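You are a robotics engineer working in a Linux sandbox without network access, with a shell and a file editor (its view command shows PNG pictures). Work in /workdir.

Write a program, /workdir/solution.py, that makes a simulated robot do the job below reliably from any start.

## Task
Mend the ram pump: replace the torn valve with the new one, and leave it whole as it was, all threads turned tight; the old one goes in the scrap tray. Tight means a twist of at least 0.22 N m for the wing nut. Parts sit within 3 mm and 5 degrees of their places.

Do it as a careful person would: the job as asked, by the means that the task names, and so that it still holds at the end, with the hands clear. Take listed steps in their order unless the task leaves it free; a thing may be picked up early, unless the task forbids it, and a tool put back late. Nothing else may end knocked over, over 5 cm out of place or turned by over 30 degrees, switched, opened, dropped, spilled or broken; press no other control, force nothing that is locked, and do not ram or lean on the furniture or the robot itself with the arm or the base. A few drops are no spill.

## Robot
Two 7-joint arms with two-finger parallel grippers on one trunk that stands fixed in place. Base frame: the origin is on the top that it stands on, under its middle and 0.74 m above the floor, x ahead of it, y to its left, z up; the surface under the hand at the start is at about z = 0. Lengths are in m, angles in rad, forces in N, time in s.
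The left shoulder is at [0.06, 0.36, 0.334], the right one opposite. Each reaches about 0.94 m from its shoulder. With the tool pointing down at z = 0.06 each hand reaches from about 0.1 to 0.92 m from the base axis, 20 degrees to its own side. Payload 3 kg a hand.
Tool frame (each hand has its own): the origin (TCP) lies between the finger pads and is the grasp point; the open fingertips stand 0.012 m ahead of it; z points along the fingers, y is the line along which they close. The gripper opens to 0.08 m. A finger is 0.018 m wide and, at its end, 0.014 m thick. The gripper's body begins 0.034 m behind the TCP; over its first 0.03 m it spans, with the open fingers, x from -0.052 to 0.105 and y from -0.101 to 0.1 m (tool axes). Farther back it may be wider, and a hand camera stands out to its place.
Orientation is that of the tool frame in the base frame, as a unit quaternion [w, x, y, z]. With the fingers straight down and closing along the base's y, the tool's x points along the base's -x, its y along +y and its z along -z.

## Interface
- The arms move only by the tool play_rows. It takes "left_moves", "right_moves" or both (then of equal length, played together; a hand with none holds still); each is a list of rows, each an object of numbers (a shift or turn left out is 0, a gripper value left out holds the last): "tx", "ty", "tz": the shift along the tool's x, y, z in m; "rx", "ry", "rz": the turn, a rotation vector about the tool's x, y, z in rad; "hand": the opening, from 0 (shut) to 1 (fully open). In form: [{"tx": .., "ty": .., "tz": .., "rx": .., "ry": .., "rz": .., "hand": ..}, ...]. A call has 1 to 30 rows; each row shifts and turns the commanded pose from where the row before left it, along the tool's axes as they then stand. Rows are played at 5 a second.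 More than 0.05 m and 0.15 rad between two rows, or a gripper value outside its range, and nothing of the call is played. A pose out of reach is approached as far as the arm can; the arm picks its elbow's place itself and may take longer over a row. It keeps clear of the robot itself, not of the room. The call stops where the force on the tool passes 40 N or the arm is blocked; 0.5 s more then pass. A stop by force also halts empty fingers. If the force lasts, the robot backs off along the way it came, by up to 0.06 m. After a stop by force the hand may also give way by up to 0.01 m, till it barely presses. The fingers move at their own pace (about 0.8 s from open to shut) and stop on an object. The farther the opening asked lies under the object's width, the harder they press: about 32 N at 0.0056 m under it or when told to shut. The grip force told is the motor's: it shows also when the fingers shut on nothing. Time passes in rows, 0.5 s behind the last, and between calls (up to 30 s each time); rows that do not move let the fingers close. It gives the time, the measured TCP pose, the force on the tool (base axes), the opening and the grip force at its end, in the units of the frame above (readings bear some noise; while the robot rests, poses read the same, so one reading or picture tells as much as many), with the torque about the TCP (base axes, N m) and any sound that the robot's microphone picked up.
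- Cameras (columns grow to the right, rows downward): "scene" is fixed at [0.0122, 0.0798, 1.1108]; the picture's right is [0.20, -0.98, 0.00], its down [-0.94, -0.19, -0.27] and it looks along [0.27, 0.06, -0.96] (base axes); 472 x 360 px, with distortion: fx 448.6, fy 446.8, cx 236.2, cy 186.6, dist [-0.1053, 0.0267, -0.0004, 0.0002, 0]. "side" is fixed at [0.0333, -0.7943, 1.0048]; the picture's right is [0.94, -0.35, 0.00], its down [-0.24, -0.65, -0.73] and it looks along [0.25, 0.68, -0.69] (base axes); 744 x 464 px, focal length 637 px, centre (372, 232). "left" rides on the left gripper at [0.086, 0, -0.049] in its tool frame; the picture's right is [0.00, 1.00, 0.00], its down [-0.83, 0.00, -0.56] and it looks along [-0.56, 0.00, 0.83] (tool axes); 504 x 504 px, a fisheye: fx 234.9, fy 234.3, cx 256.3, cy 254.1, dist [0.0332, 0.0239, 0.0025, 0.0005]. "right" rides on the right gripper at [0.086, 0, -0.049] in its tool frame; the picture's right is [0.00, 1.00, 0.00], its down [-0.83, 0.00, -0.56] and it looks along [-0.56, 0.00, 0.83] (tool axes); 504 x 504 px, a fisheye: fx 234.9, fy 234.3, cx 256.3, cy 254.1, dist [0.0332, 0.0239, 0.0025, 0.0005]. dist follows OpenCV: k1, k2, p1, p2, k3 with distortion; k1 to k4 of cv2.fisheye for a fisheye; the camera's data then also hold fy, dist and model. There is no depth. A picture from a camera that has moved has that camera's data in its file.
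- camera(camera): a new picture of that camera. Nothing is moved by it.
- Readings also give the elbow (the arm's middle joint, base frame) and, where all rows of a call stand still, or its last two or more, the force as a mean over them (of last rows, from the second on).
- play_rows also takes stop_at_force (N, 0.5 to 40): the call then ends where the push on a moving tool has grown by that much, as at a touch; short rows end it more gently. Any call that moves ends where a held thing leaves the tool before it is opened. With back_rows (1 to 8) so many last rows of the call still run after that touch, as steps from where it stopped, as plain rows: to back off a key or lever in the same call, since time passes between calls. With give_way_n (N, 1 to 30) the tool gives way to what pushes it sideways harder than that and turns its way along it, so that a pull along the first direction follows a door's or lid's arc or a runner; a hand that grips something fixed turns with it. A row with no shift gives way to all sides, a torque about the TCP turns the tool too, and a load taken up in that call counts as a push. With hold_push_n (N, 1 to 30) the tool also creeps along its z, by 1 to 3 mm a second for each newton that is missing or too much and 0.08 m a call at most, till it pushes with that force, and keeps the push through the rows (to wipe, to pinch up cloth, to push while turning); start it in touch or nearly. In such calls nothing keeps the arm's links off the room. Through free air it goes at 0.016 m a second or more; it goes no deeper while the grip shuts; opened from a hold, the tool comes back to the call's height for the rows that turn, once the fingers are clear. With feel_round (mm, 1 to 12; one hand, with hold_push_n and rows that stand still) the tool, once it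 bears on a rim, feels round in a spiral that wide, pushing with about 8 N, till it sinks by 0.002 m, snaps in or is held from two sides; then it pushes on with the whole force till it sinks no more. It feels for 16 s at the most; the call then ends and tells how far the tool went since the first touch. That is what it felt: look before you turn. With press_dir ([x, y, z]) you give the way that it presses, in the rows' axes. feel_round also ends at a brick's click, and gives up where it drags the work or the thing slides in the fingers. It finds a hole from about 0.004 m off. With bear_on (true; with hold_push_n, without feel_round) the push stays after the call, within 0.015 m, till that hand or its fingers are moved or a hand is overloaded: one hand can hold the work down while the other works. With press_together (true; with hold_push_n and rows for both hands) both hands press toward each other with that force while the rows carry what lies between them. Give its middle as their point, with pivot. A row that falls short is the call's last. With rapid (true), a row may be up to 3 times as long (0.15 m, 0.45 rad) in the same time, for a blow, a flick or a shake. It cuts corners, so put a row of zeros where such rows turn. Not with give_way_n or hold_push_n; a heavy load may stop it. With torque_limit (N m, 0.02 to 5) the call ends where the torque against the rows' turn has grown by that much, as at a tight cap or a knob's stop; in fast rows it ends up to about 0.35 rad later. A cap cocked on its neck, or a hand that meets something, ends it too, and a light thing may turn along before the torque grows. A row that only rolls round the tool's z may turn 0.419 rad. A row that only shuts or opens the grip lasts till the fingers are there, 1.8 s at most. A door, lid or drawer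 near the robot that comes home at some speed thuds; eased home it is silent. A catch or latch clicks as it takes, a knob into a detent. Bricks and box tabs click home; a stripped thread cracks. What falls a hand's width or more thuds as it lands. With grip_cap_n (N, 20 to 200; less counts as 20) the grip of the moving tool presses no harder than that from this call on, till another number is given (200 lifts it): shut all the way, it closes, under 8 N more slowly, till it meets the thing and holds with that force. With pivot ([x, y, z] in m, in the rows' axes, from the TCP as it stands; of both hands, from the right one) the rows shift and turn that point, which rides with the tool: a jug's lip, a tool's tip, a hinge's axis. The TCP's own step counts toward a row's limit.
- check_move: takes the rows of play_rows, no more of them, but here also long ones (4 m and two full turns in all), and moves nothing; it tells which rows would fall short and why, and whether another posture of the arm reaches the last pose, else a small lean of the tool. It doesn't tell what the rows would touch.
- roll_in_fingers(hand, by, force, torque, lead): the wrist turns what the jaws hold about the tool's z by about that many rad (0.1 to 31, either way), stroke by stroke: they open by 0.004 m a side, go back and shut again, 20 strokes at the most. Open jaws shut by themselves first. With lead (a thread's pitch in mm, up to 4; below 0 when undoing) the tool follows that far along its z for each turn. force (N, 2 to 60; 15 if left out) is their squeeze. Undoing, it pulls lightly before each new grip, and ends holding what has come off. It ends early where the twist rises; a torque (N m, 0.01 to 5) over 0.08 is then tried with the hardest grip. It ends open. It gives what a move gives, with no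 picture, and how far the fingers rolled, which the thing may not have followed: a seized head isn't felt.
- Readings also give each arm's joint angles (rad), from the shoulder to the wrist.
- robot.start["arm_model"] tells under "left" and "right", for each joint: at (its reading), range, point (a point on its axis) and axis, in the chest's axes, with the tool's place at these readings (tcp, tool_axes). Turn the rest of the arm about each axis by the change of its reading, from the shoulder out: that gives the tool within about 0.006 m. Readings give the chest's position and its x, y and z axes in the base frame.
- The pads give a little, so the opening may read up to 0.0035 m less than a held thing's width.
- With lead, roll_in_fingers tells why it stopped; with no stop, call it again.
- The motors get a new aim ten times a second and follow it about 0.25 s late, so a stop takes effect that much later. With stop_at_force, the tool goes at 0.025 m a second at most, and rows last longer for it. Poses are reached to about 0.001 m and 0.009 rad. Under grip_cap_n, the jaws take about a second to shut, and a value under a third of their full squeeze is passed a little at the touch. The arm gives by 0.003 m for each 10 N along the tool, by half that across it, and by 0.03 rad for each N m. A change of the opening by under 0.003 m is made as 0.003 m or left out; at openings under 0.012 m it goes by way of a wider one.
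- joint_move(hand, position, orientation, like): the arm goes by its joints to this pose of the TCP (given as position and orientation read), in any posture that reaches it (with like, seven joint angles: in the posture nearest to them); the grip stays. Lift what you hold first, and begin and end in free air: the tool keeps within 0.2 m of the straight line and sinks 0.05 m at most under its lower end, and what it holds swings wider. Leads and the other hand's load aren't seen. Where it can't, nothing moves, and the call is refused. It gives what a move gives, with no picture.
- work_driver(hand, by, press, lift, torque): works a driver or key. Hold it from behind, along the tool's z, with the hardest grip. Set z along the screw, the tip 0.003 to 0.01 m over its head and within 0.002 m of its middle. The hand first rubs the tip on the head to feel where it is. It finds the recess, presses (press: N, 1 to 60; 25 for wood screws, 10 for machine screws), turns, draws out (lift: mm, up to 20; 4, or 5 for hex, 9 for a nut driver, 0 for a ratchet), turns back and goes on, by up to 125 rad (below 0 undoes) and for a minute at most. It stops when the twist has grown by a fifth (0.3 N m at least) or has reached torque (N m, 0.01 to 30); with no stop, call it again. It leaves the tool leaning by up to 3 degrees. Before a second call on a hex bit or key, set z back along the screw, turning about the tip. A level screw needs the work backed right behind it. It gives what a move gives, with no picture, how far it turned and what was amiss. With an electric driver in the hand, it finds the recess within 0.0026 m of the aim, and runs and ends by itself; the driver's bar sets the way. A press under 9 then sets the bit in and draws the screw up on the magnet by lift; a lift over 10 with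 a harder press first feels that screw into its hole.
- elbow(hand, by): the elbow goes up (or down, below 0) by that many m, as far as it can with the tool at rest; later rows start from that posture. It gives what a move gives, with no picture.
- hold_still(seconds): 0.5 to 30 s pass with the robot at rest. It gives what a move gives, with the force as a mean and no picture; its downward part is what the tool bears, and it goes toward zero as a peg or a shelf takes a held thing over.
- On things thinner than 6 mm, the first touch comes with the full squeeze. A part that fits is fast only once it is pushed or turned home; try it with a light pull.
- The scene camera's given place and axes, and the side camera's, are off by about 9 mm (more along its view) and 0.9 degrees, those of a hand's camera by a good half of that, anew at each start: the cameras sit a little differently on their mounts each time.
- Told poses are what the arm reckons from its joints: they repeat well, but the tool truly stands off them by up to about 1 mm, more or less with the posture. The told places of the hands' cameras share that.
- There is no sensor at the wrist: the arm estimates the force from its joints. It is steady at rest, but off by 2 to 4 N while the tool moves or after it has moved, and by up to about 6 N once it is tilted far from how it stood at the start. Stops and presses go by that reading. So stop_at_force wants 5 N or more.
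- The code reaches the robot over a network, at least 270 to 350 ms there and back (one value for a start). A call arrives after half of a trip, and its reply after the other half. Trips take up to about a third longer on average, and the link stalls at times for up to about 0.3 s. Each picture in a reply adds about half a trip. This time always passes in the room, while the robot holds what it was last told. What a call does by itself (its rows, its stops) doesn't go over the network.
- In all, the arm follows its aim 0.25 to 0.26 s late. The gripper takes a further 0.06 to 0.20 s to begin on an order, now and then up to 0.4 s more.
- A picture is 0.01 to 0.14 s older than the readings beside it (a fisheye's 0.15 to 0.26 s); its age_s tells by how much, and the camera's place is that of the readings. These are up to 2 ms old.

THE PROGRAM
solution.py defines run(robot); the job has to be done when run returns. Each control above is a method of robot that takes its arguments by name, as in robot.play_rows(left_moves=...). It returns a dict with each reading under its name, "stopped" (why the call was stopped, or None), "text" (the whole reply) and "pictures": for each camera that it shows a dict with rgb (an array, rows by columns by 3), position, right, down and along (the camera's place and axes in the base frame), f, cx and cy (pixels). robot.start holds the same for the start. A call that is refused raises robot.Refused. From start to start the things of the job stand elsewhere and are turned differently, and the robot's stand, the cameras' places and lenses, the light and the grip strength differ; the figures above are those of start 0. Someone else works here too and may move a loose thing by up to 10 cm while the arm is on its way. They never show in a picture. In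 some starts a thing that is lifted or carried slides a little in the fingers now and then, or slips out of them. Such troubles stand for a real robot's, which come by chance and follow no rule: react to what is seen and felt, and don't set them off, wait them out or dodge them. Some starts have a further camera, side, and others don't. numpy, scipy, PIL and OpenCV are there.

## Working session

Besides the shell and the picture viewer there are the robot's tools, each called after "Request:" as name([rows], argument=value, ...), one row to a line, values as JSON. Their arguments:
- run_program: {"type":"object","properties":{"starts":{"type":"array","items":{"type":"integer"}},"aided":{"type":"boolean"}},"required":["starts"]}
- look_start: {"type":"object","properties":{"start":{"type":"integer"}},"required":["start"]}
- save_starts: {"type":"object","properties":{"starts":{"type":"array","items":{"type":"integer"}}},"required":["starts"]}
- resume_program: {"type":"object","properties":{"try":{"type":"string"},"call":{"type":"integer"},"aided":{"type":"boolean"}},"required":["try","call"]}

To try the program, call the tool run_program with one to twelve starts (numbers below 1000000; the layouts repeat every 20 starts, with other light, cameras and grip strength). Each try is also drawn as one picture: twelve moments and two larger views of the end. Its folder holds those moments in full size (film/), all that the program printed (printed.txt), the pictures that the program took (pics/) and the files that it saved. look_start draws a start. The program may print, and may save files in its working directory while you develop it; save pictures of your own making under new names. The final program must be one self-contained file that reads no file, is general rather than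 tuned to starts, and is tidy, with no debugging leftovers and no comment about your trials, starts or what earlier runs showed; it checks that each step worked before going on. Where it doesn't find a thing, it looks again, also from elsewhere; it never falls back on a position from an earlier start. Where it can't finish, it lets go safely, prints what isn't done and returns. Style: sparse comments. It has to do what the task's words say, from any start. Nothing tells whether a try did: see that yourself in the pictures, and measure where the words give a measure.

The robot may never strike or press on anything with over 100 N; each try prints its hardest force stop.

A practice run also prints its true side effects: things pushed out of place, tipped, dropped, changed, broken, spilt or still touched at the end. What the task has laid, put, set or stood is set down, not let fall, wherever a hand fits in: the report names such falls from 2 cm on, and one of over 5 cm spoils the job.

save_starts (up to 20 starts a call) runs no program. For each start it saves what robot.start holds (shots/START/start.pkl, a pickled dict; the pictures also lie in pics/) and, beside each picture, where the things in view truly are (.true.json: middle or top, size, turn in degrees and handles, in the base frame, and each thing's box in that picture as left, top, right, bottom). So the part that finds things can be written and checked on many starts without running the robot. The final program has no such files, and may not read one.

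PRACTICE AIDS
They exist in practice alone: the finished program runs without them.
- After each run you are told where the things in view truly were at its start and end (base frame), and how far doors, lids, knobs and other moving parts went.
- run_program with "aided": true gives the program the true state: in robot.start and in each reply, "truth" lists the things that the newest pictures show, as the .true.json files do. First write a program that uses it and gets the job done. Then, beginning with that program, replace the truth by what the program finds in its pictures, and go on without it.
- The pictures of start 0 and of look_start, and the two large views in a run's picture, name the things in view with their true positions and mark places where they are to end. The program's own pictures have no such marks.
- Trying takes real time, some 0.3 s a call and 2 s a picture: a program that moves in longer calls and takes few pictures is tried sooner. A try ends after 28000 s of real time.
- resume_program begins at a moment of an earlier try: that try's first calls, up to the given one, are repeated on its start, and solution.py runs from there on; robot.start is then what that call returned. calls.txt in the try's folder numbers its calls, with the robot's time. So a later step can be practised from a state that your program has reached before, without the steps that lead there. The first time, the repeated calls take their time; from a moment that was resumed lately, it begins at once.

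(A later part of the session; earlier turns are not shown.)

```bash
cd /workdir && sed -n 1,620p solution.py
```

```text
"""Mends the ram pump: nuts, yoke and dome off, valve changed, everything back on and tight."""
import contextlib
import itertools
from collections import namedtuple

import cv2
import numpy as np
from numpy.linalg import inv, norm
from scipy import ndimage
from scipy.sparse import csr_matrix
from scipy.sparse.csgraph import dijkstra
from scipy.spatial import ConvexHull, cKDTree
from scipy.spatial.transform import Rotation

MM = 0.001
DEG = np.pi / 180
UP = np.array([0.0, 0.0, 1.0])


class Trouble(Exception):
    """A step did not work out."""


class Stuck(Exception):
    """The job cannot be finished."""


# ---------------------------------------------------------------- geometry

def frame(p=(0, 0, 0), turn=(0, 0, 0)):
    T = np.eye(4)
    turn = np.array(turn, float)
    T[:3, :3] = cv2.Rodrigues(turn)[0] if turn.ndim == 1 else turn
    T[:3, 3] = p
    return T


def spin(angle):
    return frame(turn=(0, 0, angle))


def shifted(T, by):
    return frame(by) @ T


def apply(T, P):
    return np.asarray(P, float) @ T[:3, :3].T + T[:3, 3]


def rotvec(R):
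    return Rotation.from_matrix(R[:3, :3]).as_rotvec()


def wrap(angle, period=2 * np.pi):
    return (angle + period / 2) % period - period / 2


def swing(a, b):
    """The least turn from direction a to direction b."""
    axis = np.cross(a, b)
    return axis / max(norm(axis), 1e-9) * np.arctan2(norm(axis), a @ b)


def heading(T):
    return np.arctan2(T[1, 0], T[0, 0])


def tilt(T):
    return np.arccos(np.clip(T[2, 2], -1, 1))


def apart(a, b):
    return norm((np.asarray(a) - b)[..., :2], axis=-1)


def gap(A, B):
    """How far two poses are apart, a radian counting as 5 cm."""
    return max(norm((A - B)[:3, 3]), 0.05 * norm(rotvec(inv(A) @ B)))


def foot(points):
    return np.r_[(points[:, :2].min(0) + points[:, :2].max(0)) / 2, points[:, 2].min()]


DOWN = frame(turn=(0, np.pi, 0))


def tool_at(p, yaw, lean=0.0):
    """Fingers down; a positive lean about the closing line raises the camera's side."""
    return frame(p, (0, 0, yaw)) @ DOWN @ frame(turn=(0, lean, 0))


# ---------------------------------------------------------------- shapes (in mm, origin under the middle)

def ring(r, z, x=0.0, n=24):
    a = np.arange(n) * 2 * np.pi / n
    return np.c_[x + r * np.cos(a), r * np.sin(a), np.full(n, z)]


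def lathe(*profile, x=0.0):
    return np.vstack([ring(r * 1.005, z, x) for r, z in profile])


def box(xs, ys, zs):
    return np.array(list(itertools.product(xs, ys, zs)), float)


class Shape:
    """Convex solids, and further lines given as (points, outward normal)."""

    def __init__(self, solids, lines=(), step=1.0):
        self.solids, self.lines = solids, list(lines)
        self.planes, edges = [], []
        for corners in solids:
            hull = ConvexHull(corners)
            self.planes.append(np.unique(hull.equations.round(6), axis=0) * [1, 1, 1, MM])
            normals = hull.equations[:, :3]
            for i, face in enumerate(hull.simplices):
                for k, j in enumerate(hull.neighbors[i]):
                    flatness = normals[i] @ normals[j]
                    if j > i and flatness < 0.99999:
                        edges.append((*corners[np.delete(face, k)], normals[i], normals[j], flatness < 0.8))
        for points, normal in lines:
            points = np.array(points, float)
            edges += [(a, b, normal, normal, True) for a, b in zip(points, points[1:])]
        rows = []
        for a, b, left, right, sharp in edges:
            length = norm(b - a)
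            n = max(1, round(length / step))
            rows += [np.r_[(a + t * (b - a)) * MM, (b - a) / length, left, right, sharp, length * MM / n]
                     for t in (np.arange(n) + 0.5) / n]
        self.rows = np.array(rows)
        self.points = self.rows[:, :3]

    def contains(self, P):
        return np.any([(P @ planes[:, :3].T + planes[:, 3] < -2 * MM).all(1) for planes in self.planes], axis=0)

    def hides(self, P, eye):
        hidden = np.zeros(len(P), bool)
        for planes in self.planes:
            a = P @ planes[:, :3].T + planes[:, 3] + 0.2 * MM
            b = planes[:, :3] @ eye + planes[:, 3] + 0.2 * MM
            t = a / (a - b + 1e-12)
            enter = np.where((a > 0) & (b <= 0), t, 0).max(1)
            leave = np.where((a <= 0) & (b > 0), t, 1).min(1)
            hidden |= (enter < leave) & ~((a > 0) & (b > 0)).any(1)
        return hidden

    def edges(self, eye):
        """Points, directions and lengths of the edges that show from the eye."""
        rows = self.rows
        left, right = (((eye - self.points) * rows[:, k:k + 3]).sum(1) > 0 for k in (6, 9))
        rows = rows[(left != right) | (left & (rows[:, 12] > 0))]
        rows = rows[~self.hides(rows[:, :3], eye)]
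        return rows[:, :3], rows[:, 3:6], rows[:, 13]


def hole(r, z, x=0.0, side=1):
    points = ring(r, z, x)
    return np.vstack([points, points[:1]]), side * UP


def raised(shape, z):
    return ([corners + z * UP for corners in shape.solids],
            [(points + z * UP, normal) for points, normal in shape.lines])


STUD_X, SEAT_Z, YOKE_Z, NUT_Z, STUD_TOP = 55, 70, 182, 192, 202.5
WING = ((6, 1), (19.7, 10.5), (19.7, 21), (12.3, 21), (6, 8.7))
NUT = Shape([lathe((8.3, 0), (8.2, 11))]
            + [np.array([(s * r, y, z) for r, z in WING for y in (-1.5, 1.5)]) for s in (1, -1)],
            [hole(3.8, 11), hole(3.8, 0, side=-1)], 0.7)
VALVE = Shape([lathe((18, 0), (18, 3.9)), lathe((7.6, 3.9), (7.6, 21.8))],
              [hole(3.2, 21.8), hole(3.2, 0, side=-1)], 0.8)
YOKE = Shape([box((-70, 70), (-15, 15), (0, 10))],
             [hole(r, z, x, side) for r, x in ((4.75, -STUD_X), (9.6, 0), (4.75, STUD_X))
              for z, side in ((10, 1), (0, -1))], 1.2)
DOME = Shape([lathe((35.3, 0), (35.3, 5.3)),
              lathe((28.8, 5.3), (28.8, 92.6), (26.2, 102), (19.5, 108), (12.7, 112)),
              lathe((8.8, 112), (8.8, 122), (7, 124))], step=1.5)
PUMP = Shape(raised(YOKE, YOKE_Z)[0] + raised(DOME, SEAT_Z)[0]
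             + [lathe((8.3, NUT_Z), (8.2, NUT_Z + 11), x=x) for x in (-STUD_X, STUD_X)],
             raised(YOKE, YOKE_Z)[1], 1.5)
PLATE = box((-120, 130), (-55, 55), (0, 10))
PIPE = ((18, -130, 102), (21, -142, -130), (14, -163, -142))
CASTING = Shape([lathe((r, a), (r, b))[:, ::-1] + 30 * UP for r, a, b in PIPE]
                + [lathe((40, 58.5), (40, SEAT_Z)), box((-67, 67), (-12, 12), (58, SEAT_Z)),
                   lathe((3, SEAT_Z), (3, 94.5)), lathe((22, 30), (22, 80), x=102), lathe((14, 88), (14, 107), x=102),
                   lathe((6, -70), (6, -30))[:, [0, 2, 1]] + 45 * UP]
                + [lathe((4, SEAT_Z), (4, STUD_TOP), x=x) for x in (-STUD_X, STUD_X)]
                + [lathe((7, 10), (7, 24), x=x) + [0, y, 0] for x in (-104, 114) for y in (-39, 39)], step=3)
BODY = Shape([PLATE - 10 * UP * (PLATE[:, 2:] == 0), *CASTING.solids], step=30)
RIM = [(x + 8 * np.cos(a), y + 8 * np.sin(a)) for k, (x, y) in enumerate(((56, 41), (-56, 41), (-56, -41), (56, -41)))
       for a in (k + np.linspace(0, 1, 4)) * np.pi / 2]
TRAY = Shape([], [([(x, y, 28) for x, y in RIM + RIM[:1]], UP)], 3)


def finger_solids(width):
    a = width / MM / 2 - 0.3
    solids = []
    for s in (1, -1):
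        solids += [box((-9.5, 9.5), (s * a, s * (a + 14.5)), (-6.5, 11.5)),
                   np.vstack([box((-9.5, 9.5), (s * (a + 8), s * (a + 14.5)), [-6]),
                              box((-11, 11), (s * (a + 16), s * (a + 27)), [-30])])]
    return Shape(solids, step=6)


def finger_lines(width):
    a = width / MM / 2
    lines = (((9, 3, 9.3), (9, 11, 9.3)), ((9, 9.5, 8), (9, 9.6, -4)),
             ((7, 8.5, -6), (-7, 8.5, -6)), ((-8.2, 2, -6), (-8.2, 7, -6)))
    return Shape([], [([(x, s * (a + y), z) for x, y, z in line], -UP) for line in lines for s in (1, -1)], 0.8)


# ---------------------------------------------------------------- vision

MOUNT = frame((0.0861, 0, -0.0489), np.array([[0, 1, 0], [-0.8271, 0, -0.562], [-0.562, 0, 0.8271]]).T)


def sample(image, uv, how=cv2.INTER_LINEAR):
    flat = uv.reshape(-1, 2).astype(np.float32)
    rows = -(-len(flat) // 1024)
    out = cv2.remap(image, np.resize(flat, (max(rows, 1), 1024, 2)), None, how)
    return out.reshape(-1, *image.shape[2:])[:len(flat)].reshape(*uv.shape[:-1], *image.shape[2:])


class View:
    """One picture of the hand's fisheye camera."""

    def __init__(self, picture, tool, width, mount):
        self.focal = np.array([picture['f'], picture.get('fy', picture['f'])])
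        self.centre = np.array([picture['cx'], picture['cy']])
        self.dist, self.tool = list(picture['dist'][:4]), tool
        self.mount, self.width, self.fingers = mount, width, finger_solids(width)
        rgb = cv2.GaussianBlur(picture['rgb'].astype(np.float32), (0, 0), 0.7)
        r, g, b = np.moveaxis(np.sqrt(rgb / 255 + 0.01), 2, 0)
        self.features = np.dstack([(r + g + b) / 3, 2.5 * (r - g), 2.5 * (b - (r + g) / 2)])
        v, u = np.indices(r.shape)
        self.inside = (np.hypot(u - self.centre[0], v - self.centre[1]) < 262) & (v < 400)
        self.open = self.inside & (v < 305)
        self.tints = self.classify(rgb + 4)
        self.grain = {}

    def classify(self, rgb):
        """Colour masks, judged against the colour of the table's wood."""
        a, b = np.log(rgb[..., 0] / rgb[..., 1]), np.log(rgb[..., 2] / rgb[..., 1])
        brown = self.open & (a > 0.08) & (a < 0.5) & (b < -0.1) & (b > -0.6)
        a0, b0 = (np.median(a[brown]), np.median(b[brown])) if brown.sum() > 500 else (0.23, -0.29)
        a, b = a - a0, b - b0
        pale = (b - a) / (a0 - b0)
        masks = dict(wood=(abs(a) < 0.14) & (pale < 0.22) & (b > -0.22),
                     red=(a > 0.3) & (a + b > 0.15),
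                     brass=(b < -0.3) & (a + b < -0.2) & (a > -0.2),
                     grey=(pale > 0.22) & (a > -0.38))
        return {name: (mask & self.inside).astype(np.float32) for name, mask in masks.items()}

    @property
    def camera(self):
        return self.tool @ self.mount

    def pixels(self, Q):
        r = np.maximum(np.hypot(Q[..., 0], Q[..., 1]), 1e-9)
        angle = np.minimum(np.arctan2(r, Q[..., 2]), 1.5)
        radius = angle * np.polyval(self.dist[::-1] + [1], angle * angle)
        return Q[..., :2] * (radius / r)[..., None] * self.focal + self.centre

    def project(self, P):
        return self.pixels(apply(inv(self.camera), P))

    def clear(self, screens):
        """The part of the picture that is covered neither by the hand nor by these things."""
        mask = self.open.astype(np.float32)
        for shape, T in screens:
            for corners in shape.solids:
                uv = self.project(apply(T, corners * MM)).round().astype(np.int32)
                cv2.fillConvexPoly(mask, cv2.convexHull(uv), 0)
        return cv2.erode(mask, None)

    def contour(self, shape, T, screens=None):
        """The shape's visible edges at pose T: points, pixels, normals and weights."""
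        eye = self.camera[:3, 3]
        P, along, length = shape.edges(apply(inv(T), eye))
        placed = apply(T, P)
        uv = self.project(placed)
        keep = sample(self.inside.astype(np.float32), uv) > 0.99
        for screen, pose in [] if screens is None else [(self.fingers, self.tool), *screens]:
            keep &= ~screen.hides(apply(inv(pose), placed), apply(inv(pose), eye))
        tangent = (self.project(apply(T, P + 1e-4 * along)) - uv) * 1e4
        scale = norm(tangent, axis=1) + 1e-9
        normal = tangent[:, ::-1] * [-1, 1] / scale[:, None]
        return P[keep], uv[keep], normal[keep], np.minimum(scale * length, 3)[keep]

    def support(self, uv, normal, blur):
        """How clearly an edge with this normal runs through each pixel, from -1 to 1."""
        if blur not in self.grain:
            gx, gy = (cv2.Sobel(self.features, cv2.CV_32F, *order, scale=0.25) for order in ((1, 0), (0, 1)))
            grain = np.dstack([(gx * gx - gy * gy).sum(2), (2 * gx * gy).sum(2)])
            grain /= (gx * gx + gy * gy).sum(2)[..., None] + 0.06 ** 2
            self.grain[blur] = cv2.GaussianBlur(grain, (0, 0), blur)
        nx, ny = normal.T
        return (sample(self.grain[blur], uv) * np.c_[nx * nx - ny * ny, 2 * nx * ny]).sum(-1)

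    def snap(self, uv, normal, radius):
        """The nearest clear edge along each normal, and its weight."""
        s = np.arange(-2 * radius - 3, 2 * radius + 4) / 2
        profile = sample(self.features, uv[:, None] + normal[:, None] * s[:, None], cv2.INTER_CUBIC)
        slope, s = norm(profile[:, 4:] - profile[:, :-4], axis=2), s[3:-3]
        before, peak, after = slope[:, :-2], slope[:, 1:-1], slope[:, 2:]
        score = ((peak >= before) & (peak > after)) * np.minimum(peak, 0.12) * np.exp(-(s / radius) ** 2)
        best = np.arange(len(uv)), score.argmax(1)
        before, peak, after, found = before[best], peak[best], after[best], score[best] > 0
        offset = s[best[1]] + found * 0.25 * (after - before) / np.maximum(2 * peak - before - after, 1e-6)
        return uv + normal * offset[:, None], found * np.clip((peak - 0.02) / 0.05, 0, 1)


def adjust(sights, spread, radii=(3, 2, 2, 1.5, 1.5)):
    """Least squares on edges. A sight is (view, shape, pose as a function of x, screens); x has this prior spread."""
    x = np.zeros(len(spread))
    for radius in radii:
        slopes, misses, weights = [], [], []
        for view, shape, pose, screens in sights:
            P, uv, normal, length = view.contour(shape, pose(x * spread), screens)
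            edge, clear = view.snap(uv, normal, radius)
            moved = [view.project(apply(pose((x + 0.01 * e) * spread), P)) for e in np.eye(len(x))]
            slopes.append(np.array([((m - uv) * normal).sum(1) / 0.01 for m in moved]).T)
            misses.append(((uv - edge) * normal).sum(1))
            weights.append(clear * length)
        J, miss, weight = (np.concatenate(k) for k in (slopes, misses, weights))
        step = np.zeros(len(x))
        for _ in range(6):
            Jw = J.T * 0.2 * weight / (1 + ((miss + J @ step) / (0.35 * radius)) ** 2)
            step = -np.linalg.solve(Jw @ J + np.eye(len(x)), Jw @ miss + x)
        x += step
    return x * spread


def refine(views, shape, T, spread, screens=(), about=None):
    """Fits a pose. The spread (mm along and degrees round the axes of the frame `about`) says how free it is."""
    about = frame(T[:3, 3]) if about is None else about
    rest = inv(about) @ T

    def pose(x):
        return about @ frame(x[:3], x[3:]) @ rest
    return pose(adjust([(view, shape, pose, screens) for view in views], np.array(spread) * np.repeat([MM, DEG], 3)))


def match(views, shape, T, screens=(), shifts=np.zeros((1, 3)), blur=0.5):
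    """The mean edge support of the shape at pose T, for each shift of it."""
    total, count = np.zeros(len(shifts)), 10.0
    for view in views:
        P, _, normal, weight = view.contour(shape, T, screens)
        some = slice(None, None, 1 + len(P) * len(shifts) // 60000)
        total += view.support(view.project(apply(T, P[some]) + shifts[:, None]), normal[some], blur) @ weight[some]
        count += weight[some].sum()
    return total / count


def grid(step, *reach):
    return box(*(np.arange(-(r // step), r // step + 1) * step for r in reach)) * MM


def search(views, shape, poses, shifts, refit, screens=(), blur=1.5, tries=4):
    """Tries each pose at each shift and refits the likeliest. Returns the best pose and its support."""
    if not views:
        return poses[0], 0.0
    scores = np.array([match(views, shape, T, screens, shifts, blur) for T in poses])
    found = []
    for _ in range(tries):
        i, k = np.unravel_index(scores.argmax(), scores.shape)
        T = refit(shifted(poses[i], shifts[k]))
        found.append((T, match(views, shape, T, screens)[0]))
        scores[i, norm(shifts - shifts[k], axis=1) < 3.1 * MM] = -1
    return max(found, key=lambda pair: pair[1])


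def poll(views, votes, P, screens):
    """The mean vote of the views that have P in the open."""
    total = count = 0.0
    for view, vote in zip(views, votes):
        seen = sample(view.clear(screens), view.project(P))
        total, count = total + seen * vote, count + seen
    return total / np.maximum(count, 1)


def share(views, tint, P, screens=()):
    return poll(views, (sample(view.tints[tint], view.project(P)) for view in views), P, screens)


def change(views, earlier, P, screens):
    def vote(view, old):
        gain = np.median(old.features[old.open, 0] / view.features[old.open, 0])
        now, uv = gain * sample(view.features, view.project(P)), old.project(P)
        low, high = (sample(bound(old.features, None), uv) for bound in (cv2.erode, cv2.dilate))
        return np.minimum(norm(now - np.clip(now, low, high), axis=-1) / 0.06, 1)
    return poll(views, map(vote, views, earlier), P, screens)


def find_fingers(views):
    """Shifts the camera's mount, which all views share, to where the fingers show."""
    layers = [(grid(1, 14, 14, 0) + z * MM * UP) @ MOUNT[:3, :3].T for z in range(-32, 33, 2)]
    score = [sum(match([v], finger_lines(v.width), v.tool, None, shifts @ v.tool[:3, :3].T, 1.0) for v in views)
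             for shifts in layers]
    views[0].mount[:3, 3] -= np.vstack(layers)[np.argmax(score)]


def calibrate(views, pump=None):
    """Corrects the camera's mount by the fingers and, if given, the pump."""
    mount = views[0].mount

    def seen(view, T):
        return lambda x: view.tool @ inv(frame(x[:3], x[3:6])) @ inv(view.tool) @ T(x)

    def body(x):
        return pump @ frame(x[6:9], x[9] * UP)
    sights = [(v, finger_lines(v.width), seen(v, lambda x, v=v: v.tool), None) for v in views]
    sights += [] if pump is None else [(v, PUMP, seen(v, body), ()) for v in views]
    turn = 0.01 * DEG if pump is None else DEG
    x = adjust(sights, np.array([3 * MM] * 3 + [turn] * 3 + [4 * MM] * 3 + [3 * DEG]), (5, 4, 3, 3, 2, 2, 1.5, 1.5))
    mount[:] = frame(x[:3], x[3:6]) @ mount
    return None if pump is None else body(x)


# ---------------------------------------------------------------- the arm

FULL_OPENING = 0.08
NEUTRAL = dict(position=[0.38, -0.15, 0.46], orientation=[0, 0, 1, 0], like=[0.6, -0.4, 0, 2.1, 0, 1.4, 0.6])


class Arm:
    def __init__(self, robot, side):
        self.robot, self.side, self.state = robot, side, robot.start
        chest = frame(self.state['chest position'], np.array(self.state['chest axes']).T)
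        self.shoulder = apply(chest, self.state['arm_model'][side]['point'][1])
        self.mount = MOUNT.copy()
        self.levers, self.offsets = np.eye(3, 7, 3), []

    def read(self, name):
        return np.array(self.state[f'{self.side}_{name}'])

    @property
    def pose(self):
        offset = np.median(self.offsets[-9:], axis=0) if self.offsets else 0
        turn = Rotation.from_quat(np.roll(self.read('orientation'), -1))
        return frame(self.read('position') + offset, turn.as_matrix())

    @property
    def width(self):
        return float(self.read('width'))

    def easy_yaw(self, p):
        """The yaw at which the last joint is in the middle of its range."""
        return np.arctan2(p[1] - self.shoulder[1], p[0] - self.shoulder[0]) + 45 * DEG

    def split(self, T):
        """A pose as position, lean and unwrapped yaw."""
        lean, middle = swing(-UP, T[:3, 2]), self.easy_yaw(T[:3, 3])
        return np.r_[T[:3, 3], lean, middle + wrap(heading(frame(turn=-lean) @ T @ DOWN) - middle)]

    @staticmethod
    def join(x):
        return frame(x[:3], x[3:6]) @ spin(x[6]) @ DOWN

    def path(self, start, goals, step=0.04, turn=0.14):
        poses = [start]
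        for goal in goals:
            a, b = self.split(poses[-1]), self.split(goal)
            n = int(max(norm((b - a)[:3]) / step, (norm((b - a)[3:6]) + abs(b[6] - a[6])) / turn)) + 1
            poses += map(self.join, np.linspace(a, b, n + 1)[1:])
        return poses

    @staticmethod
    def rows(poses):
        steps = [inv(a) @ b for a, b in zip(poses, poses[1:])]
        return [dict(zip(('tx', 'ty', 'tz', 'rx', 'ry', 'rz'), map(float, np.r_[d[:3, 3], rotvec(d)]))) for d in steps]

    def play(self, rows, **options):
        """Returns why the rows were stopped, or None."""
        for k in range(0, len(rows), 30):
            try:
                self.state = self.robot.play_rows(**{f'{self.side}_moves': rows[k:k + 30]}, **options)
            except self.robot.Refused as refusal:
                raise Trouble(f'a move was refused: {refusal}') from refusal
            if self.state['stopped']:
                return self.state['stopped']
        return None

    def must(self, rows, **options):
        stopped = self.play(rows, **options)
        if stopped:
            raise Trouble(f'a move was stopped: {stopped}')

    def reaches(self, *goals):
        rows = self.rows(self.path(self.pose, goals[:-3:1 + len(goals) // 22] + goals[-3:], 0.4, 1))
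        return f'{self.side} hand would fall short' not in self.robot.check_move(**{f'{self.side}_moves': rows[:30]})

    def miss(self, goal):
        return gap(self.pose, goal)

    def move(self, *goals, step=0.04, within=3 * MM):
        poses = self.path(self.pose, goals, step)
        for stretch in (poses[k:k + 31] for k in range(0, len(poses) - 1, 30)):
            self.must(self.rows(stretch))
            if self.miss(stretch[-1]) > 0.015:
                raise Trouble('the arm fell short of its way')
        for _ in range(3):
            if self.miss(goals[-1]) < within:
                break
            self.must(self.rows(self.path(self.pose, goals[-1:], step)))
        if self.miss(goals[-1]) > 5 * MM:
            raise Trouble('a pose was not reached')

    def touch(self, goal, force=6, step=4 * MM):
        """Goes toward the goal until it meets something; tells whether it did."""
        return bool(self.play(self.rows(self.path(self.pose, [goal], step)), stop_at_force=force))

    def rise(self, height, step=0.01):
        self.move(shifted(self.pose, height * UP), step=step)

    def back_off(self, distance):
        self.move(self.pose @ frame((0, 0, -distance)), step=0.02)

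    @property
    def wound_up(self):
        """The shoulder's first and third joints can drift against each other toward their ends."""
        first, _, third = self.read('joint angles')[:3]
        return abs(first) > 2.0 or abs(third) > 1.2

    def go_neutral(self):
        with contextlib.suppress(self.robot.Refused):
            self.state = self.robot.joint_move(hand=self.side, **NEUTRAL)

    def grip(self, opening):
        rows = [dict(hand=float(min(opening / FULL_OPENING, 1)))]
        if self.play(rows):
            self.play(rows)

    def outline(self, T, opening):
        return apply(T, finger_points(opening)), apply(T, PALM), wrist_points(T, self.shoulder)

    def look(self):
        """The camera's told place is steadier than the hand's, so the hand's pose is reckoned from it."""
        self.must([{}])
        picture = self.robot.camera(camera=self.side)['pictures'][self.side]
        place, axes = np.array(picture['position']), np.array([picture[k] for k in ('right', 'down', 'along')]).T
        turn = Rotation.from_matrix(axes @ MOUNT[:3, :3].T).as_matrix()
        self.levers = np.vstack([self.levers, np.c_[turn, np.eye(3), place - self.read('position')]])
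        lever = np.linalg.lstsq(self.levers[:, :6], self.levers[:, 6], rcond=None)[0][:3]
        tool = frame(place - turn @ lever, turn)
        self.offsets.append(tool[:3, 3] - self.read('position'))
        return View(picture, tool, self.width, self.mount)


WRIST = 0.052
BALL = ((1, 0.35), (0.94, 0.56), (0.83, 0.8), (0.6, 1))  # radii and depths of discs that cover a ball
PALM = np.vstack([box(np.linspace(-22, 22, 6), np.linspace(-101, 101, 24), [-34]),
                  box((-32, 32), np.linspace(-101, 101, 24), (-55, -75, -100)),
                  box(np.linspace(30, 106, 10), np.linspace(-18, 18, 5), (-34, -75)),
                  box((-52, -42), np.linspace(-18, 18, 5), (-50, -70, -90))]
                 + [ring(48, z) for z in (-110, -135, -160, -190)]) * MM


def finger_points(opening):
    a = opening / MM / 2
    return np.vstack([box(xs, [s * (a + y) for s in (1, -1) for y in ys], zs) for xs, ys, zs in
                      (((-9, 0, 9), (0, 7, 14), (12, 3, -6)), ((-11, 0, 11), (10, 19, 27), [-20]))]) * MM


def wrist_points(T, shoulder):
    """The middles of balls that cover the wrist, for elbows that lie roughly over the line to the shoulder."""
    along = T[:3, 2]
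    top = T[:3, 3] - 0.207 * along
    angles = np.arctan2(*(shoulder - top)[1::-1]) + np.array([-25, 0, 25]) * DEG
    forearm = np.c_[np.cos(angles), np.sin(angles), np.zeros(3)]
    out = forearm - np.outer(forearm @ along, along)
    out /= norm(out, axis=1, keepdims=True)
    across = np.cross(along, out)
    return top + np.vstack([0.088 * out + s * across for s in np.linspace(-0.005, 0.073, 4)]
                           + [0.044 * out, 0.088 * out + 0.07 * (forearm + across + UP)])


# ---------------------------------------------------------------- maps of the bench

CELL = 0.003
CELLS = box(np.arange(280) * CELL, np.arange(-190, 200) * CELL, [0]).reshape(280, 390, 3)
NODES = CELLS[::5, ::5].reshape(-1, 3)
LINKS = cKDTree(NODES).query_pairs(12 * CELL, output_type='ndarray').T


def cell(P):
    index = np.clip(np.rint((P - CELLS[0, 0])[..., :2] / CELL), 0, np.array(CELLS.shape[:2]) - 1).astype(int)
    return index[..., 0], index[..., 1]


def distance(mask):
    return ndimage.distance_transform_edt(~mask) * CELL


def footprint(points):
    mask = np.zeros(CELLS.shape[:2], np.uint8)
    cv2.fillConvexPoly(mask, cv2.convexHull(np.stack(cell(points)[::-1], 1).astype(np.int32)), 1)
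    return mask > 0


def relief(solids, T):
    return np.max([footprint(P) * P[:, 2].max() for P in (apply(T, corners * MM) for corners in solids)], axis=0)


def carve(views, screens):
    """How high each cell may be filled: up to the first place through which bare wood shows. Low views count less."""
    P = CELLS[::2, ::2, None] + np.arange(0.006, 0.28, 0.012)[:, None] * UP
    doubt = np.ones(P.shape[:3])
    for view in views:
        labels = ndimage.label(cv2.erode(view.tints['wood'], np.ones((7, 7))))[0]
        wide = (labels > 0) & (np.bincount(labels.ravel())[labels] > 1000)
        wood = cv2.dilate(wide.astype(np.float32), np.ones((5, 5))) * view.clear(screens)
        left = doubt > 0
        doubt[left] -= (sample(wood, view.project(P[left])) > 0.5) * view.tool[2, 3] / 0.37
    heights = ndimage.grey_closing(ndimage.grey_opening(np.cumprod(doubt > 0, 2).sum(2) * 0.012, 3), 5)
    return np.kron(heights, np.ones((2, 2)))
```

Request:
run_program(starts=[300,301,302,303,304,305,306,307,308,309,310,311])

```text
start 300: the program ran to its end; ended at 1430 s after 1018 calls; force stops 0; side effects: none; picture: runs/050_start300/film.png
truly, at the start (base frame, m): new valve middle [0.263, 0.118, 0.011], turned -72.0 degrees; air dome middle [0.37, 0.12, 0.132], turned -90.0 degrees; yoke bar middle [0.37, 0.12, 0.187], turned -90.0 degrees; wing nut middle [0.37, 0.175, 0.202], turned -90.0 degrees; wing nut middle [0.37, 0.065, 0.202], turned -90.0 degrees; ram scrap top [0.316, -0.123, 0.004], turned -68.0 degrees; leaflet middle [0.551, 0.42, 0.133], turned -79.0 degrees
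truly, at the end (base frame, m): new valve middle [0.37, 0.121, 0.081], turned -19.0 degrees; air dome middle [0.371, 0.12, 0.132], turned -91.0 degrees; yoke bar middle [0.371, 0.12, 0.187], turned -90.0 degrees; wing nut middle [0.37, 0.175, 0.202], turned -111.0 degrees; wing nut middle [0.37, 0.065, 0.202], turned -131.0 degrees; torn valve middle [0.317, -0.122, 0.015], turned -69.0 degrees; ram scrap top [0.316, -0.123, 0.004], turned -68.0 degrees; tin oiler middle [0.5, -0.08, 0.088], turned -86.0 degrees; scrap tray middle [0.316, -0.123, 0.014], turned -68.0 degrees; leaflet middle [0.551, 0.42, 0.133], turned -79.0 degrees
The pump is mended.

start 301: the program ran to its end; ended at 1477 s after 1061 calls; force stops 0; side effects: none; picture: runs/050_start301/film.png
truly, at the start (base frame, m): new valve middle [0.264, -0.103, 0.011], turned 59.0 degrees; air dome middle [0.37, 0.07, 0.132], turned -90.0 degrees; yoke bar middle [0.37, 0.07, 0.187], turned -90.0 degrees; wing nut middle [0.37, 0.125, 0.202], turned -90.0 degrees; wing nut middle [0.37, 0.015, 0.202], turned -90.0 degrees; ram scrap top [0.405, -0.276, 0.004], turned -103.0 degrees; tin oiler middle [0.5, -0.13, 0.088], turned -86.0 degrees; scrap tray middle [0.405, -0.276, 0.014], turned -103.0 degrees; leaflet middle [0.611, 0.37, 0.133], turned -105.0 degrees
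truly, at the end (base frame, m): new valve middle [0.37, 0.07, 0.081], turned -50.0 degrees; air dome middle [0.37, 0.07, 0.132], turned -91.0 degrees; yoke bar middle [0.371, 0.07, 0.187], turned -90.0 degrees; wing nut middle [0.37, 0.125, 0.202], turned -123.0 degrees; wing nut middle [0.37, 0.015, 0.202], turned 60.0 degrees; torn valve middle [0.406, -0.278, 0.015], turned -111.0 degrees; ram scrap top [0.405, -0.276, 0.004], turned -103.0 degrees; tin oiler middle [0.5, -0.13, 0.088], turned -86.0 degrees
The pump is mended.

start 302: the program ran to its end; ended at 1539 s after 1046 calls; force stops 1, the hardest at 40 N; side effects: none; picture: runs/050_start302/film.png
truly, at the start (base frame, m): new valve middle [0.217, -0.065, 0.011], turned 17.0 degrees; air dome middle [0.37, 0.07, 0.132], turned -90.0 degrees; yoke bar middle [0.37, 0.07, 0.187], turned -90.0 degrees; wing nut middle [0.37, 0.125, 0.202], turned -90.0 degrees; wing nut middle [0.37, 0.015, 0.202], turned -90.0 degrees; ram scrap top [0.359, -0.141, 0.004], turned 174.0 degrees; leaflet middle [0.653, 0.259, 0.133], turned -100.0 degrees
truly, at the end (base frame, m): new valve middle [0.37, 0.069, 0.081], turned -29.0 degrees; air dome middle [0.37, 0.07, 0.132], turned -90.0 degrees; yoke bar middle [0.37, 0.071, 0.187], turned -90.0 degrees; wing nut middle [0.37, 0.125, 0.202], turned 69.0 degrees; wing nut middle [0.37, 0.015, 0.202], turned -140.0 degrees; torn valve middle [0.36, -0.139, 0.015], turned -92.0 degrees; ram scrap top [0.359, -0.141, 0.004], turned 174.0 degrees; tin oiler middle [0.5, -0.13, 0.088], turned -86.0 degrees; scrap tray middle [0.359, -0.141, 0.014], turned 174.0 degrees; leaflet middle [0.653, 0.259, 0.133], turned -100.0 degrees
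Trying again: the wing nut is not where it should be
The pump is mended.

start 303: the program ran to its end; ended at 1587 s after 1080 calls; force stops 0; side effects: none; picture: runs/050_start303/film.png
truly, at the start (base frame, m): new valve middle [0.142, 0.106, 0.011], turned 94.0 degrees; air dome middle [0.32, 0.17, 0.132], turned -90.0 degrees; yoke bar middle [0.32, 0.17, 0.187], turned -90.0 degrees; wing nut middle [0.32, 0.225, 0.202], turned -90.0 degrees; wing nut middle [0.32, 0.115, 0.202], turned -90.0 degrees; ram scrap top [0.26, -0.091, 0.004], turned -62.0 degrees; leaflet middle [0.505, 0.364, 0.133], turned -86.0 degrees; tin oiler middle [0.45, -0.03, 0.088], turned -86.0 degrees
truly, at the end (base frame, m): new valve middle [0.321, 0.17, 0.081], turned 61.0 degrees; air dome middle [0.321, 0.17, 0.132], turned -91.0 degrees; yoke bar middle [0.321, 0.17, 0.187], turned -90.0 degrees; wing nut middle [0.32, 0.225, 0.202], turned -98.0 degrees; wing nut middle [0.32, 0.115, 0.202], turned -120.0 degrees; torn valve middle [0.262, -0.091, 0.015], turned -70.0 degrees; ram scrap top [0.26, -0.091, 0.004], turned -62.0 degrees; leaflet middle [0.505, 0.364, 0.133], turned -86.0 degrees; tin oiler middle [0.45, -0.03, 0.088], turned -86.0 degrees; scrap tray middle [0.26, -0.091, 0.014], turned -62.0 degrees
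Trying again: the wing nut is not where it should be
The pump is mended.

start 304: the program ran to its end; ended at 1426 s after 1022 calls; force stops 0; side effects: none; picture: runs/050_start304/film.png
truly, at the start (base frame, m): new valve middle [0.206, 0.055, 0.011], turned -102.0 degrees; air dome middle [0.32, 0.07, 0.132], turned -90.0 degrees; yoke bar middle [0.32, 0.07, 0.187], turned -90.0 degrees; wing nut middle [0.32, 0.125, 0.202], turned -90.0 degrees; wing nut middle [0.32, 0.015, 0.202], turned -90.0 degrees; ram scrap top [0.116, -0.146, 0.004], turned -34.0 degrees; leaflet middle [0.607, 0.356, 0.133], turned -96.0 degrees
truly, at the end (base frame, m): new valve middle [0.32, 0.069, 0.081], turned -62.0 degrees; air dome middle [0.32, 0.071, 0.132], turned -89.0 degrees; yoke bar middle [0.321, 0.071, 0.187], turned -90.0 degrees; wing nut middle [0.32, 0.125, 0.202], turned 68.0 degrees; wing nut middle [0.32, 0.015, 0.202], turned -119.0 degrees; torn valve middle [0.116, -0.149, 0.015], turned -97.0 degrees; ram scrap top [0.116, -0.146, 0.004], turned -34.0 degrees; tin oiler middle [0.45, -0.13, 0.088], turned -86.0 degrees
The pump is mended.

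start 305: the program ran to its end; ended at 1550 s after 1052 calls; force stops 0; side effects: none; picture: runs/050_start305/film.png
truly, at the start (base frame, m): new valve middle [0.215, -0.079, 0.011], turned -25.0 degrees; air dome middle [0.32, 0.02, 0.132], turned -90.0 degrees; yoke bar middle [0.32, 0.02, 0.187], turned -90.0 degrees; wing nut middle [0.32, 0.075, 0.202], turned -90.0 degrees; wing nut middle [0.32, -0.035, 0.202], turned -90.0 degrees; ram scrap top [0.249, -0.242, 0.004], turned -114.0 degrees; leaflet middle [0.623, 0.213, 0.133], turned -88.0 degrees; tin oiler middle [0.45, -0.18, 0.088], turned -86.0 degrees
truly, at the end (base frame, m): new valve middle [0.32, 0.021, 0.081], turned 3.0 degrees; air dome middle [0.32, 0.019, 0.132], turned 177.0 degrees; yoke bar middle [0.32, 0.02, 0.187], turned -90.0 degrees; wing nut middle [0.32, 0.075, 0.202], turned -128.0 degrees; wing nut middle [0.32, -0.035, 0.202], turned -122.0 degrees; torn valve middle [0.249, -0.245, 0.015], turned -65.0 degrees; ram scrap top [0.249, -0.242, 0.004], turned -114.0 degrees; tin oiler middle [0.45, -0.18, 0.088], turned -86.0 degrees; scrap tray middle [0.249, -0.242, 0.014], turned -114.0 degrees; leaflet middle [0.623, 0.213, 0.133], turned -88.0 degrees
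Trying again: the air dome is not where it should be
Trying again: the arm fell short of its way
The pump is mended.

start 306: the program ran to its end; ended at 1450 s after 1033 calls; force stops 0; side effects: none; picture: runs/050_start306/film.png
truly, at the start (base frame, m): new valve middle [0.285, -0.195, 0.011], turned -20.0 degrees; air dome middle [0.37, 0.12, 0.132], turned -90.0 degrees; yoke bar middle [0.37, 0.12, 0.187], turned -90.0 degrees; wing nut middle [0.37, 0.175, 0.202], turned -90.0 degrees; wing nut middle [0.37, 0.065, 0.202], turned -90.0 degrees; ram scrap top [0.431, -0.223, 0.004], turned -118.0 degrees; leaflet middle [0.641, 0.446, 0.133], turned -100.0 degrees
truly, at the end (base frame, m): new valve middle [0.369, 0.12, 0.081], turned -41.0 degrees; air dome middle [0.37, 0.12, 0.132], turned -91.0 degrees; yoke bar middle [0.37, 0.121, 0.187], turned -90.0 degrees; wing nut middle [0.37, 0.175, 0.202], turned -114.0 degrees; wing nut middle [0.37, 0.065, 0.202], turned -129.0 degrees; torn valve middle [0.431, -0.225, 0.015], turned -40.0 degrees; ram scrap top [0.431, -0.223, 0.004], turned -118.0 degrees; tin oiler middle [0.5, -0.08, 0.088], turned -86.0 degrees
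The pump is mended.

start 307: the program ran to its end; ended at 1552 s after 1047 calls; force stops 0; side effects: none; picture: runs/050_start307/film.png
truly, at the start (base frame, m): new valve middle [0.2, -0.044, 0.011], turned 165.0 degrees; air dome middle [0.27, 0.22, 0.132], turned -90.0 degrees; yoke bar middle [0.27, 0.22, 0.187], turned -90.0 degrees; wing nut middle [0.27, 0.275, 0.202], turned -90.0 degrees; wing nut middle [0.27, 0.165, 0.202], turned -90.0 degrees; ram scrap top [0.354, -0.147, 0.004], turned -68.0 degrees; leaflet middle [0.49, 0.451, 0.133], turned -104.0 degrees; tin oiler middle [0.4, 0.02, 0.088], turned -86.0 degrees
truly, at the end (base frame, m): new valve middle [0.271, 0.22, 0.081], turned 116.0 degrees; air dome middle [0.27, 0.22, 0.132], turned -90.0 degrees; yoke bar middle [0.27, 0.22, 0.187], turned -90.0 degrees; wing nut middle [0.27, 0.275, 0.202], turned -98.0 degrees; wing nut middle [0.27, 0.165, 0.202], turned -115.0 degrees; torn valve middle [0.355, -0.147, 0.015], turned -85.0 degrees; ram scrap top [0.354, -0.147, 0.004], turned -68.0 degrees; tin oiler middle [0.4, 0.02, 0.088], turned -86.0 degrees; leaflet middle [0.49, 0.451, 0.133], turned -104.0 degrees
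The pump is mended.

start 308: the program ran to its end; ended at 1471 s after 1024 calls; force stops 0; side effects: none; picture: runs/050_start308/film.png
truly, at the start (base frame, m): new valve middle [0.241, 0.016, 0.011], turned -52.0 degrees; air dome middle [0.37, 0.12, 0.132], turned -90.0 degrees; yoke bar middle [0.37, 0.12, 0.187], turned -90.0 degrees; wing nut middle [0.37, 0.175, 0.202], turned -90.0 degrees; wing nut middle [0.37, 0.065, 0.202], turned -90.0 degrees; ram scrap top [0.127, -0.091, 0.004], turned -11.0 degrees; tin oiler middle [0.5, -0.08, 0.088], turned -86.0 degrees; leaflet middle [0.62, 0.287, 0.133], turned -99.0 degrees
truly, at the end (base frame, m): new valve middle [0.37, 0.12, 0.081], turned -46.0 degrees; air dome middle [0.37, 0.12, 0.132], turned -90.0 degrees; yoke bar middle [0.371, 0.121, 0.187], turned -90.0 degrees; wing nut middle [0.37, 0.175, 0.202], turned -118.0 degrees; wing nut middle [0.37, 0.065, 0.202], turned -113.0 degrees; torn valve middle [0.128, -0.093, 0.015], turned -24.0 degrees; ram scrap top [0.127, -0.091, 0.004], turned -11.0 degrees; tin oiler middle [0.5, -0.08, 0.088], turned -86.0 degrees; leaflet middle [0.62, 0.287, 0.133], turned -99.0 degrees
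The pump is mended.

start 309: the program ran to its end; ended at 1730 s after 1171 calls; force stops 0; side effects: none; picture: runs/050_start309/film.png
truly, at the start (base frame, m): new valve middle [0.401, -0.044, 0.011], turned -125.0 degrees; air dome middle [0.27, 0.07, 0.132], turned -90.0 degrees; yoke bar middle [0.27, 0.07, 0.187], turned -90.0 degrees; wing nut middle [0.27, 0.125, 0.202], turned -90.0 degrees; wing nut middle [0.27, 0.015, 0.202], turned -90.0 degrees; ram scrap top [0.2, -0.259, 0.004], turned -121.0 degrees; leaflet middle [0.454, 0.436, 0.133], turned -93.0 degrees
truly, at the end (base frame, m): new valve middle [0.27, 0.07, 0.081], turned 71.0 degrees; air dome middle [0.27, 0.07, 0.132], turned -91.0 degrees; yoke bar middle [0.269, 0.07, 0.187], turned -90.0 degrees; wing nut middle [0.27, 0.125, 0.202], turned -84.0 degrees; wing nut middle [0.27, 0.015, 0.202], turned -126.0 degrees; torn valve middle [0.212, -0.241, 0.015], turned -97.0 degrees; ram scrap top [0.2, -0.259, 0.004], turned -121.0 degrees; tin oiler middle [0.4, -0.13, 0.088], turned -86.0 degrees
Trying again: a move was stopped: stopped in row 1 (right hand): the held thing left the tool; the commanded pose is now the measured one
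Trying again: the wing nut has slid in the fingers
The pump is mended.

start 310: the program ran to its end; ended at 1494 s after 1032 calls; force stops 0; side effects: none; picture: runs/050_start310/film.png
truly, at the start (base frame, m): new valve middle [0.107, 0.118, 0.011], turned -169.0 degrees; air dome middle [0.27, 0.12, 0.132], turned -90.0 degrees; yoke bar middle [0.27, 0.12, 0.187], turned -90.0 degrees; wing nut middle [0.27, 0.175, 0.202], turned -90.0 degrees; wing nut middle [0.27, 0.065, 0.202], turned -90.0 degrees; ram scrap top [0.262, -0.15, 0.004], turned -61.0 degrees; leaflet middle [0.472, 0.393, 0.133], turned -78.0 degrees; tin oiler middle [0.4, -0.08, 0.088], turned -86.0 degrees
truly, at the end (base frame, m): new valve middle [0.269, 0.12, 0.081], turned 20.0 degrees; air dome middle [0.27, 0.12, 0.132], turned -90.0 degrees; yoke bar middle [0.271, 0.12, 0.187], turned -90.0 degrees; wing nut middle [0.27, 0.175, 0.202], turned -108.0 degrees; wing nut middle [0.27, 0.065, 0.202], turned -111.0 degrees; torn valve middle [0.25, -0.13, 0.015], turned -25.0 degrees; ram scrap top [0.262, -0.149, 0.004], turned -61.0 degrees; tin oiler middle [0.4, -0.08, 0.088], turned -86.0 degrees; leaflet middle [0.472, 0.393, 0.133], turned -78.0 degrees; scrap tray middle [0.262, -0.149, 0.014], turned -61.0 degrees
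The pump is mended.

start 311: the program ran to its end; ended at 1572 s after 1145 calls; force stops 1, the hardest at 40 N; side effects: none; picture: runs/050_start311/film.png
truly, at the start (base frame, m): new valve middle [0.474, 0.162, 0.011], turned 88.0 degrees; air dome middle [0.37, 0.17, 0.132], turned -90.0 degrees; yoke bar middle [0.37, 0.17, 0.187], turned -90.0 degrees; wing nut middle [0.37, 0.225, 0.202], turned -90.0 degrees; wing nut middle [0.37, 0.115, 0.202], turned -90.0 degrees; ram scrap top [0.118, 0.106, 0.004], turned 74.0 degrees; leaflet middle [0.597, 0.481, 0.133], turned -96.0 degrees; tin oiler middle [0.5, -0.03, 0.088], turned -86.0 degrees
truly, at the end (base frame, m): new valve middle [0.369, 0.17, 0.081], turned -46.0 degrees; air dome middle [0.369, 0.17, 0.132], turned -92.0 degrees; yoke bar middle [0.369, 0.17, 0.187], turned -90.0 degrees; wing nut middle [0.37, 0.225, 0.202], turned -107.0 degrees; wing nut middle [0.37, 0.115, 0.202], turned -129.0 degrees; torn valve middle [0.118, 0.105, 0.015], turned 21.0 degrees; ram scrap top [0.118, 0.106, 0.004], turned 74.0 degrees; tin oiler middle [0.5, -0.03, 0.088], turned -86.0 degrees; scrap tray middle [0.118, 0.106, 0.014], turned 74.0 degrees
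Trying again: the air dome has slid in the fingers
The pump is mended.
```

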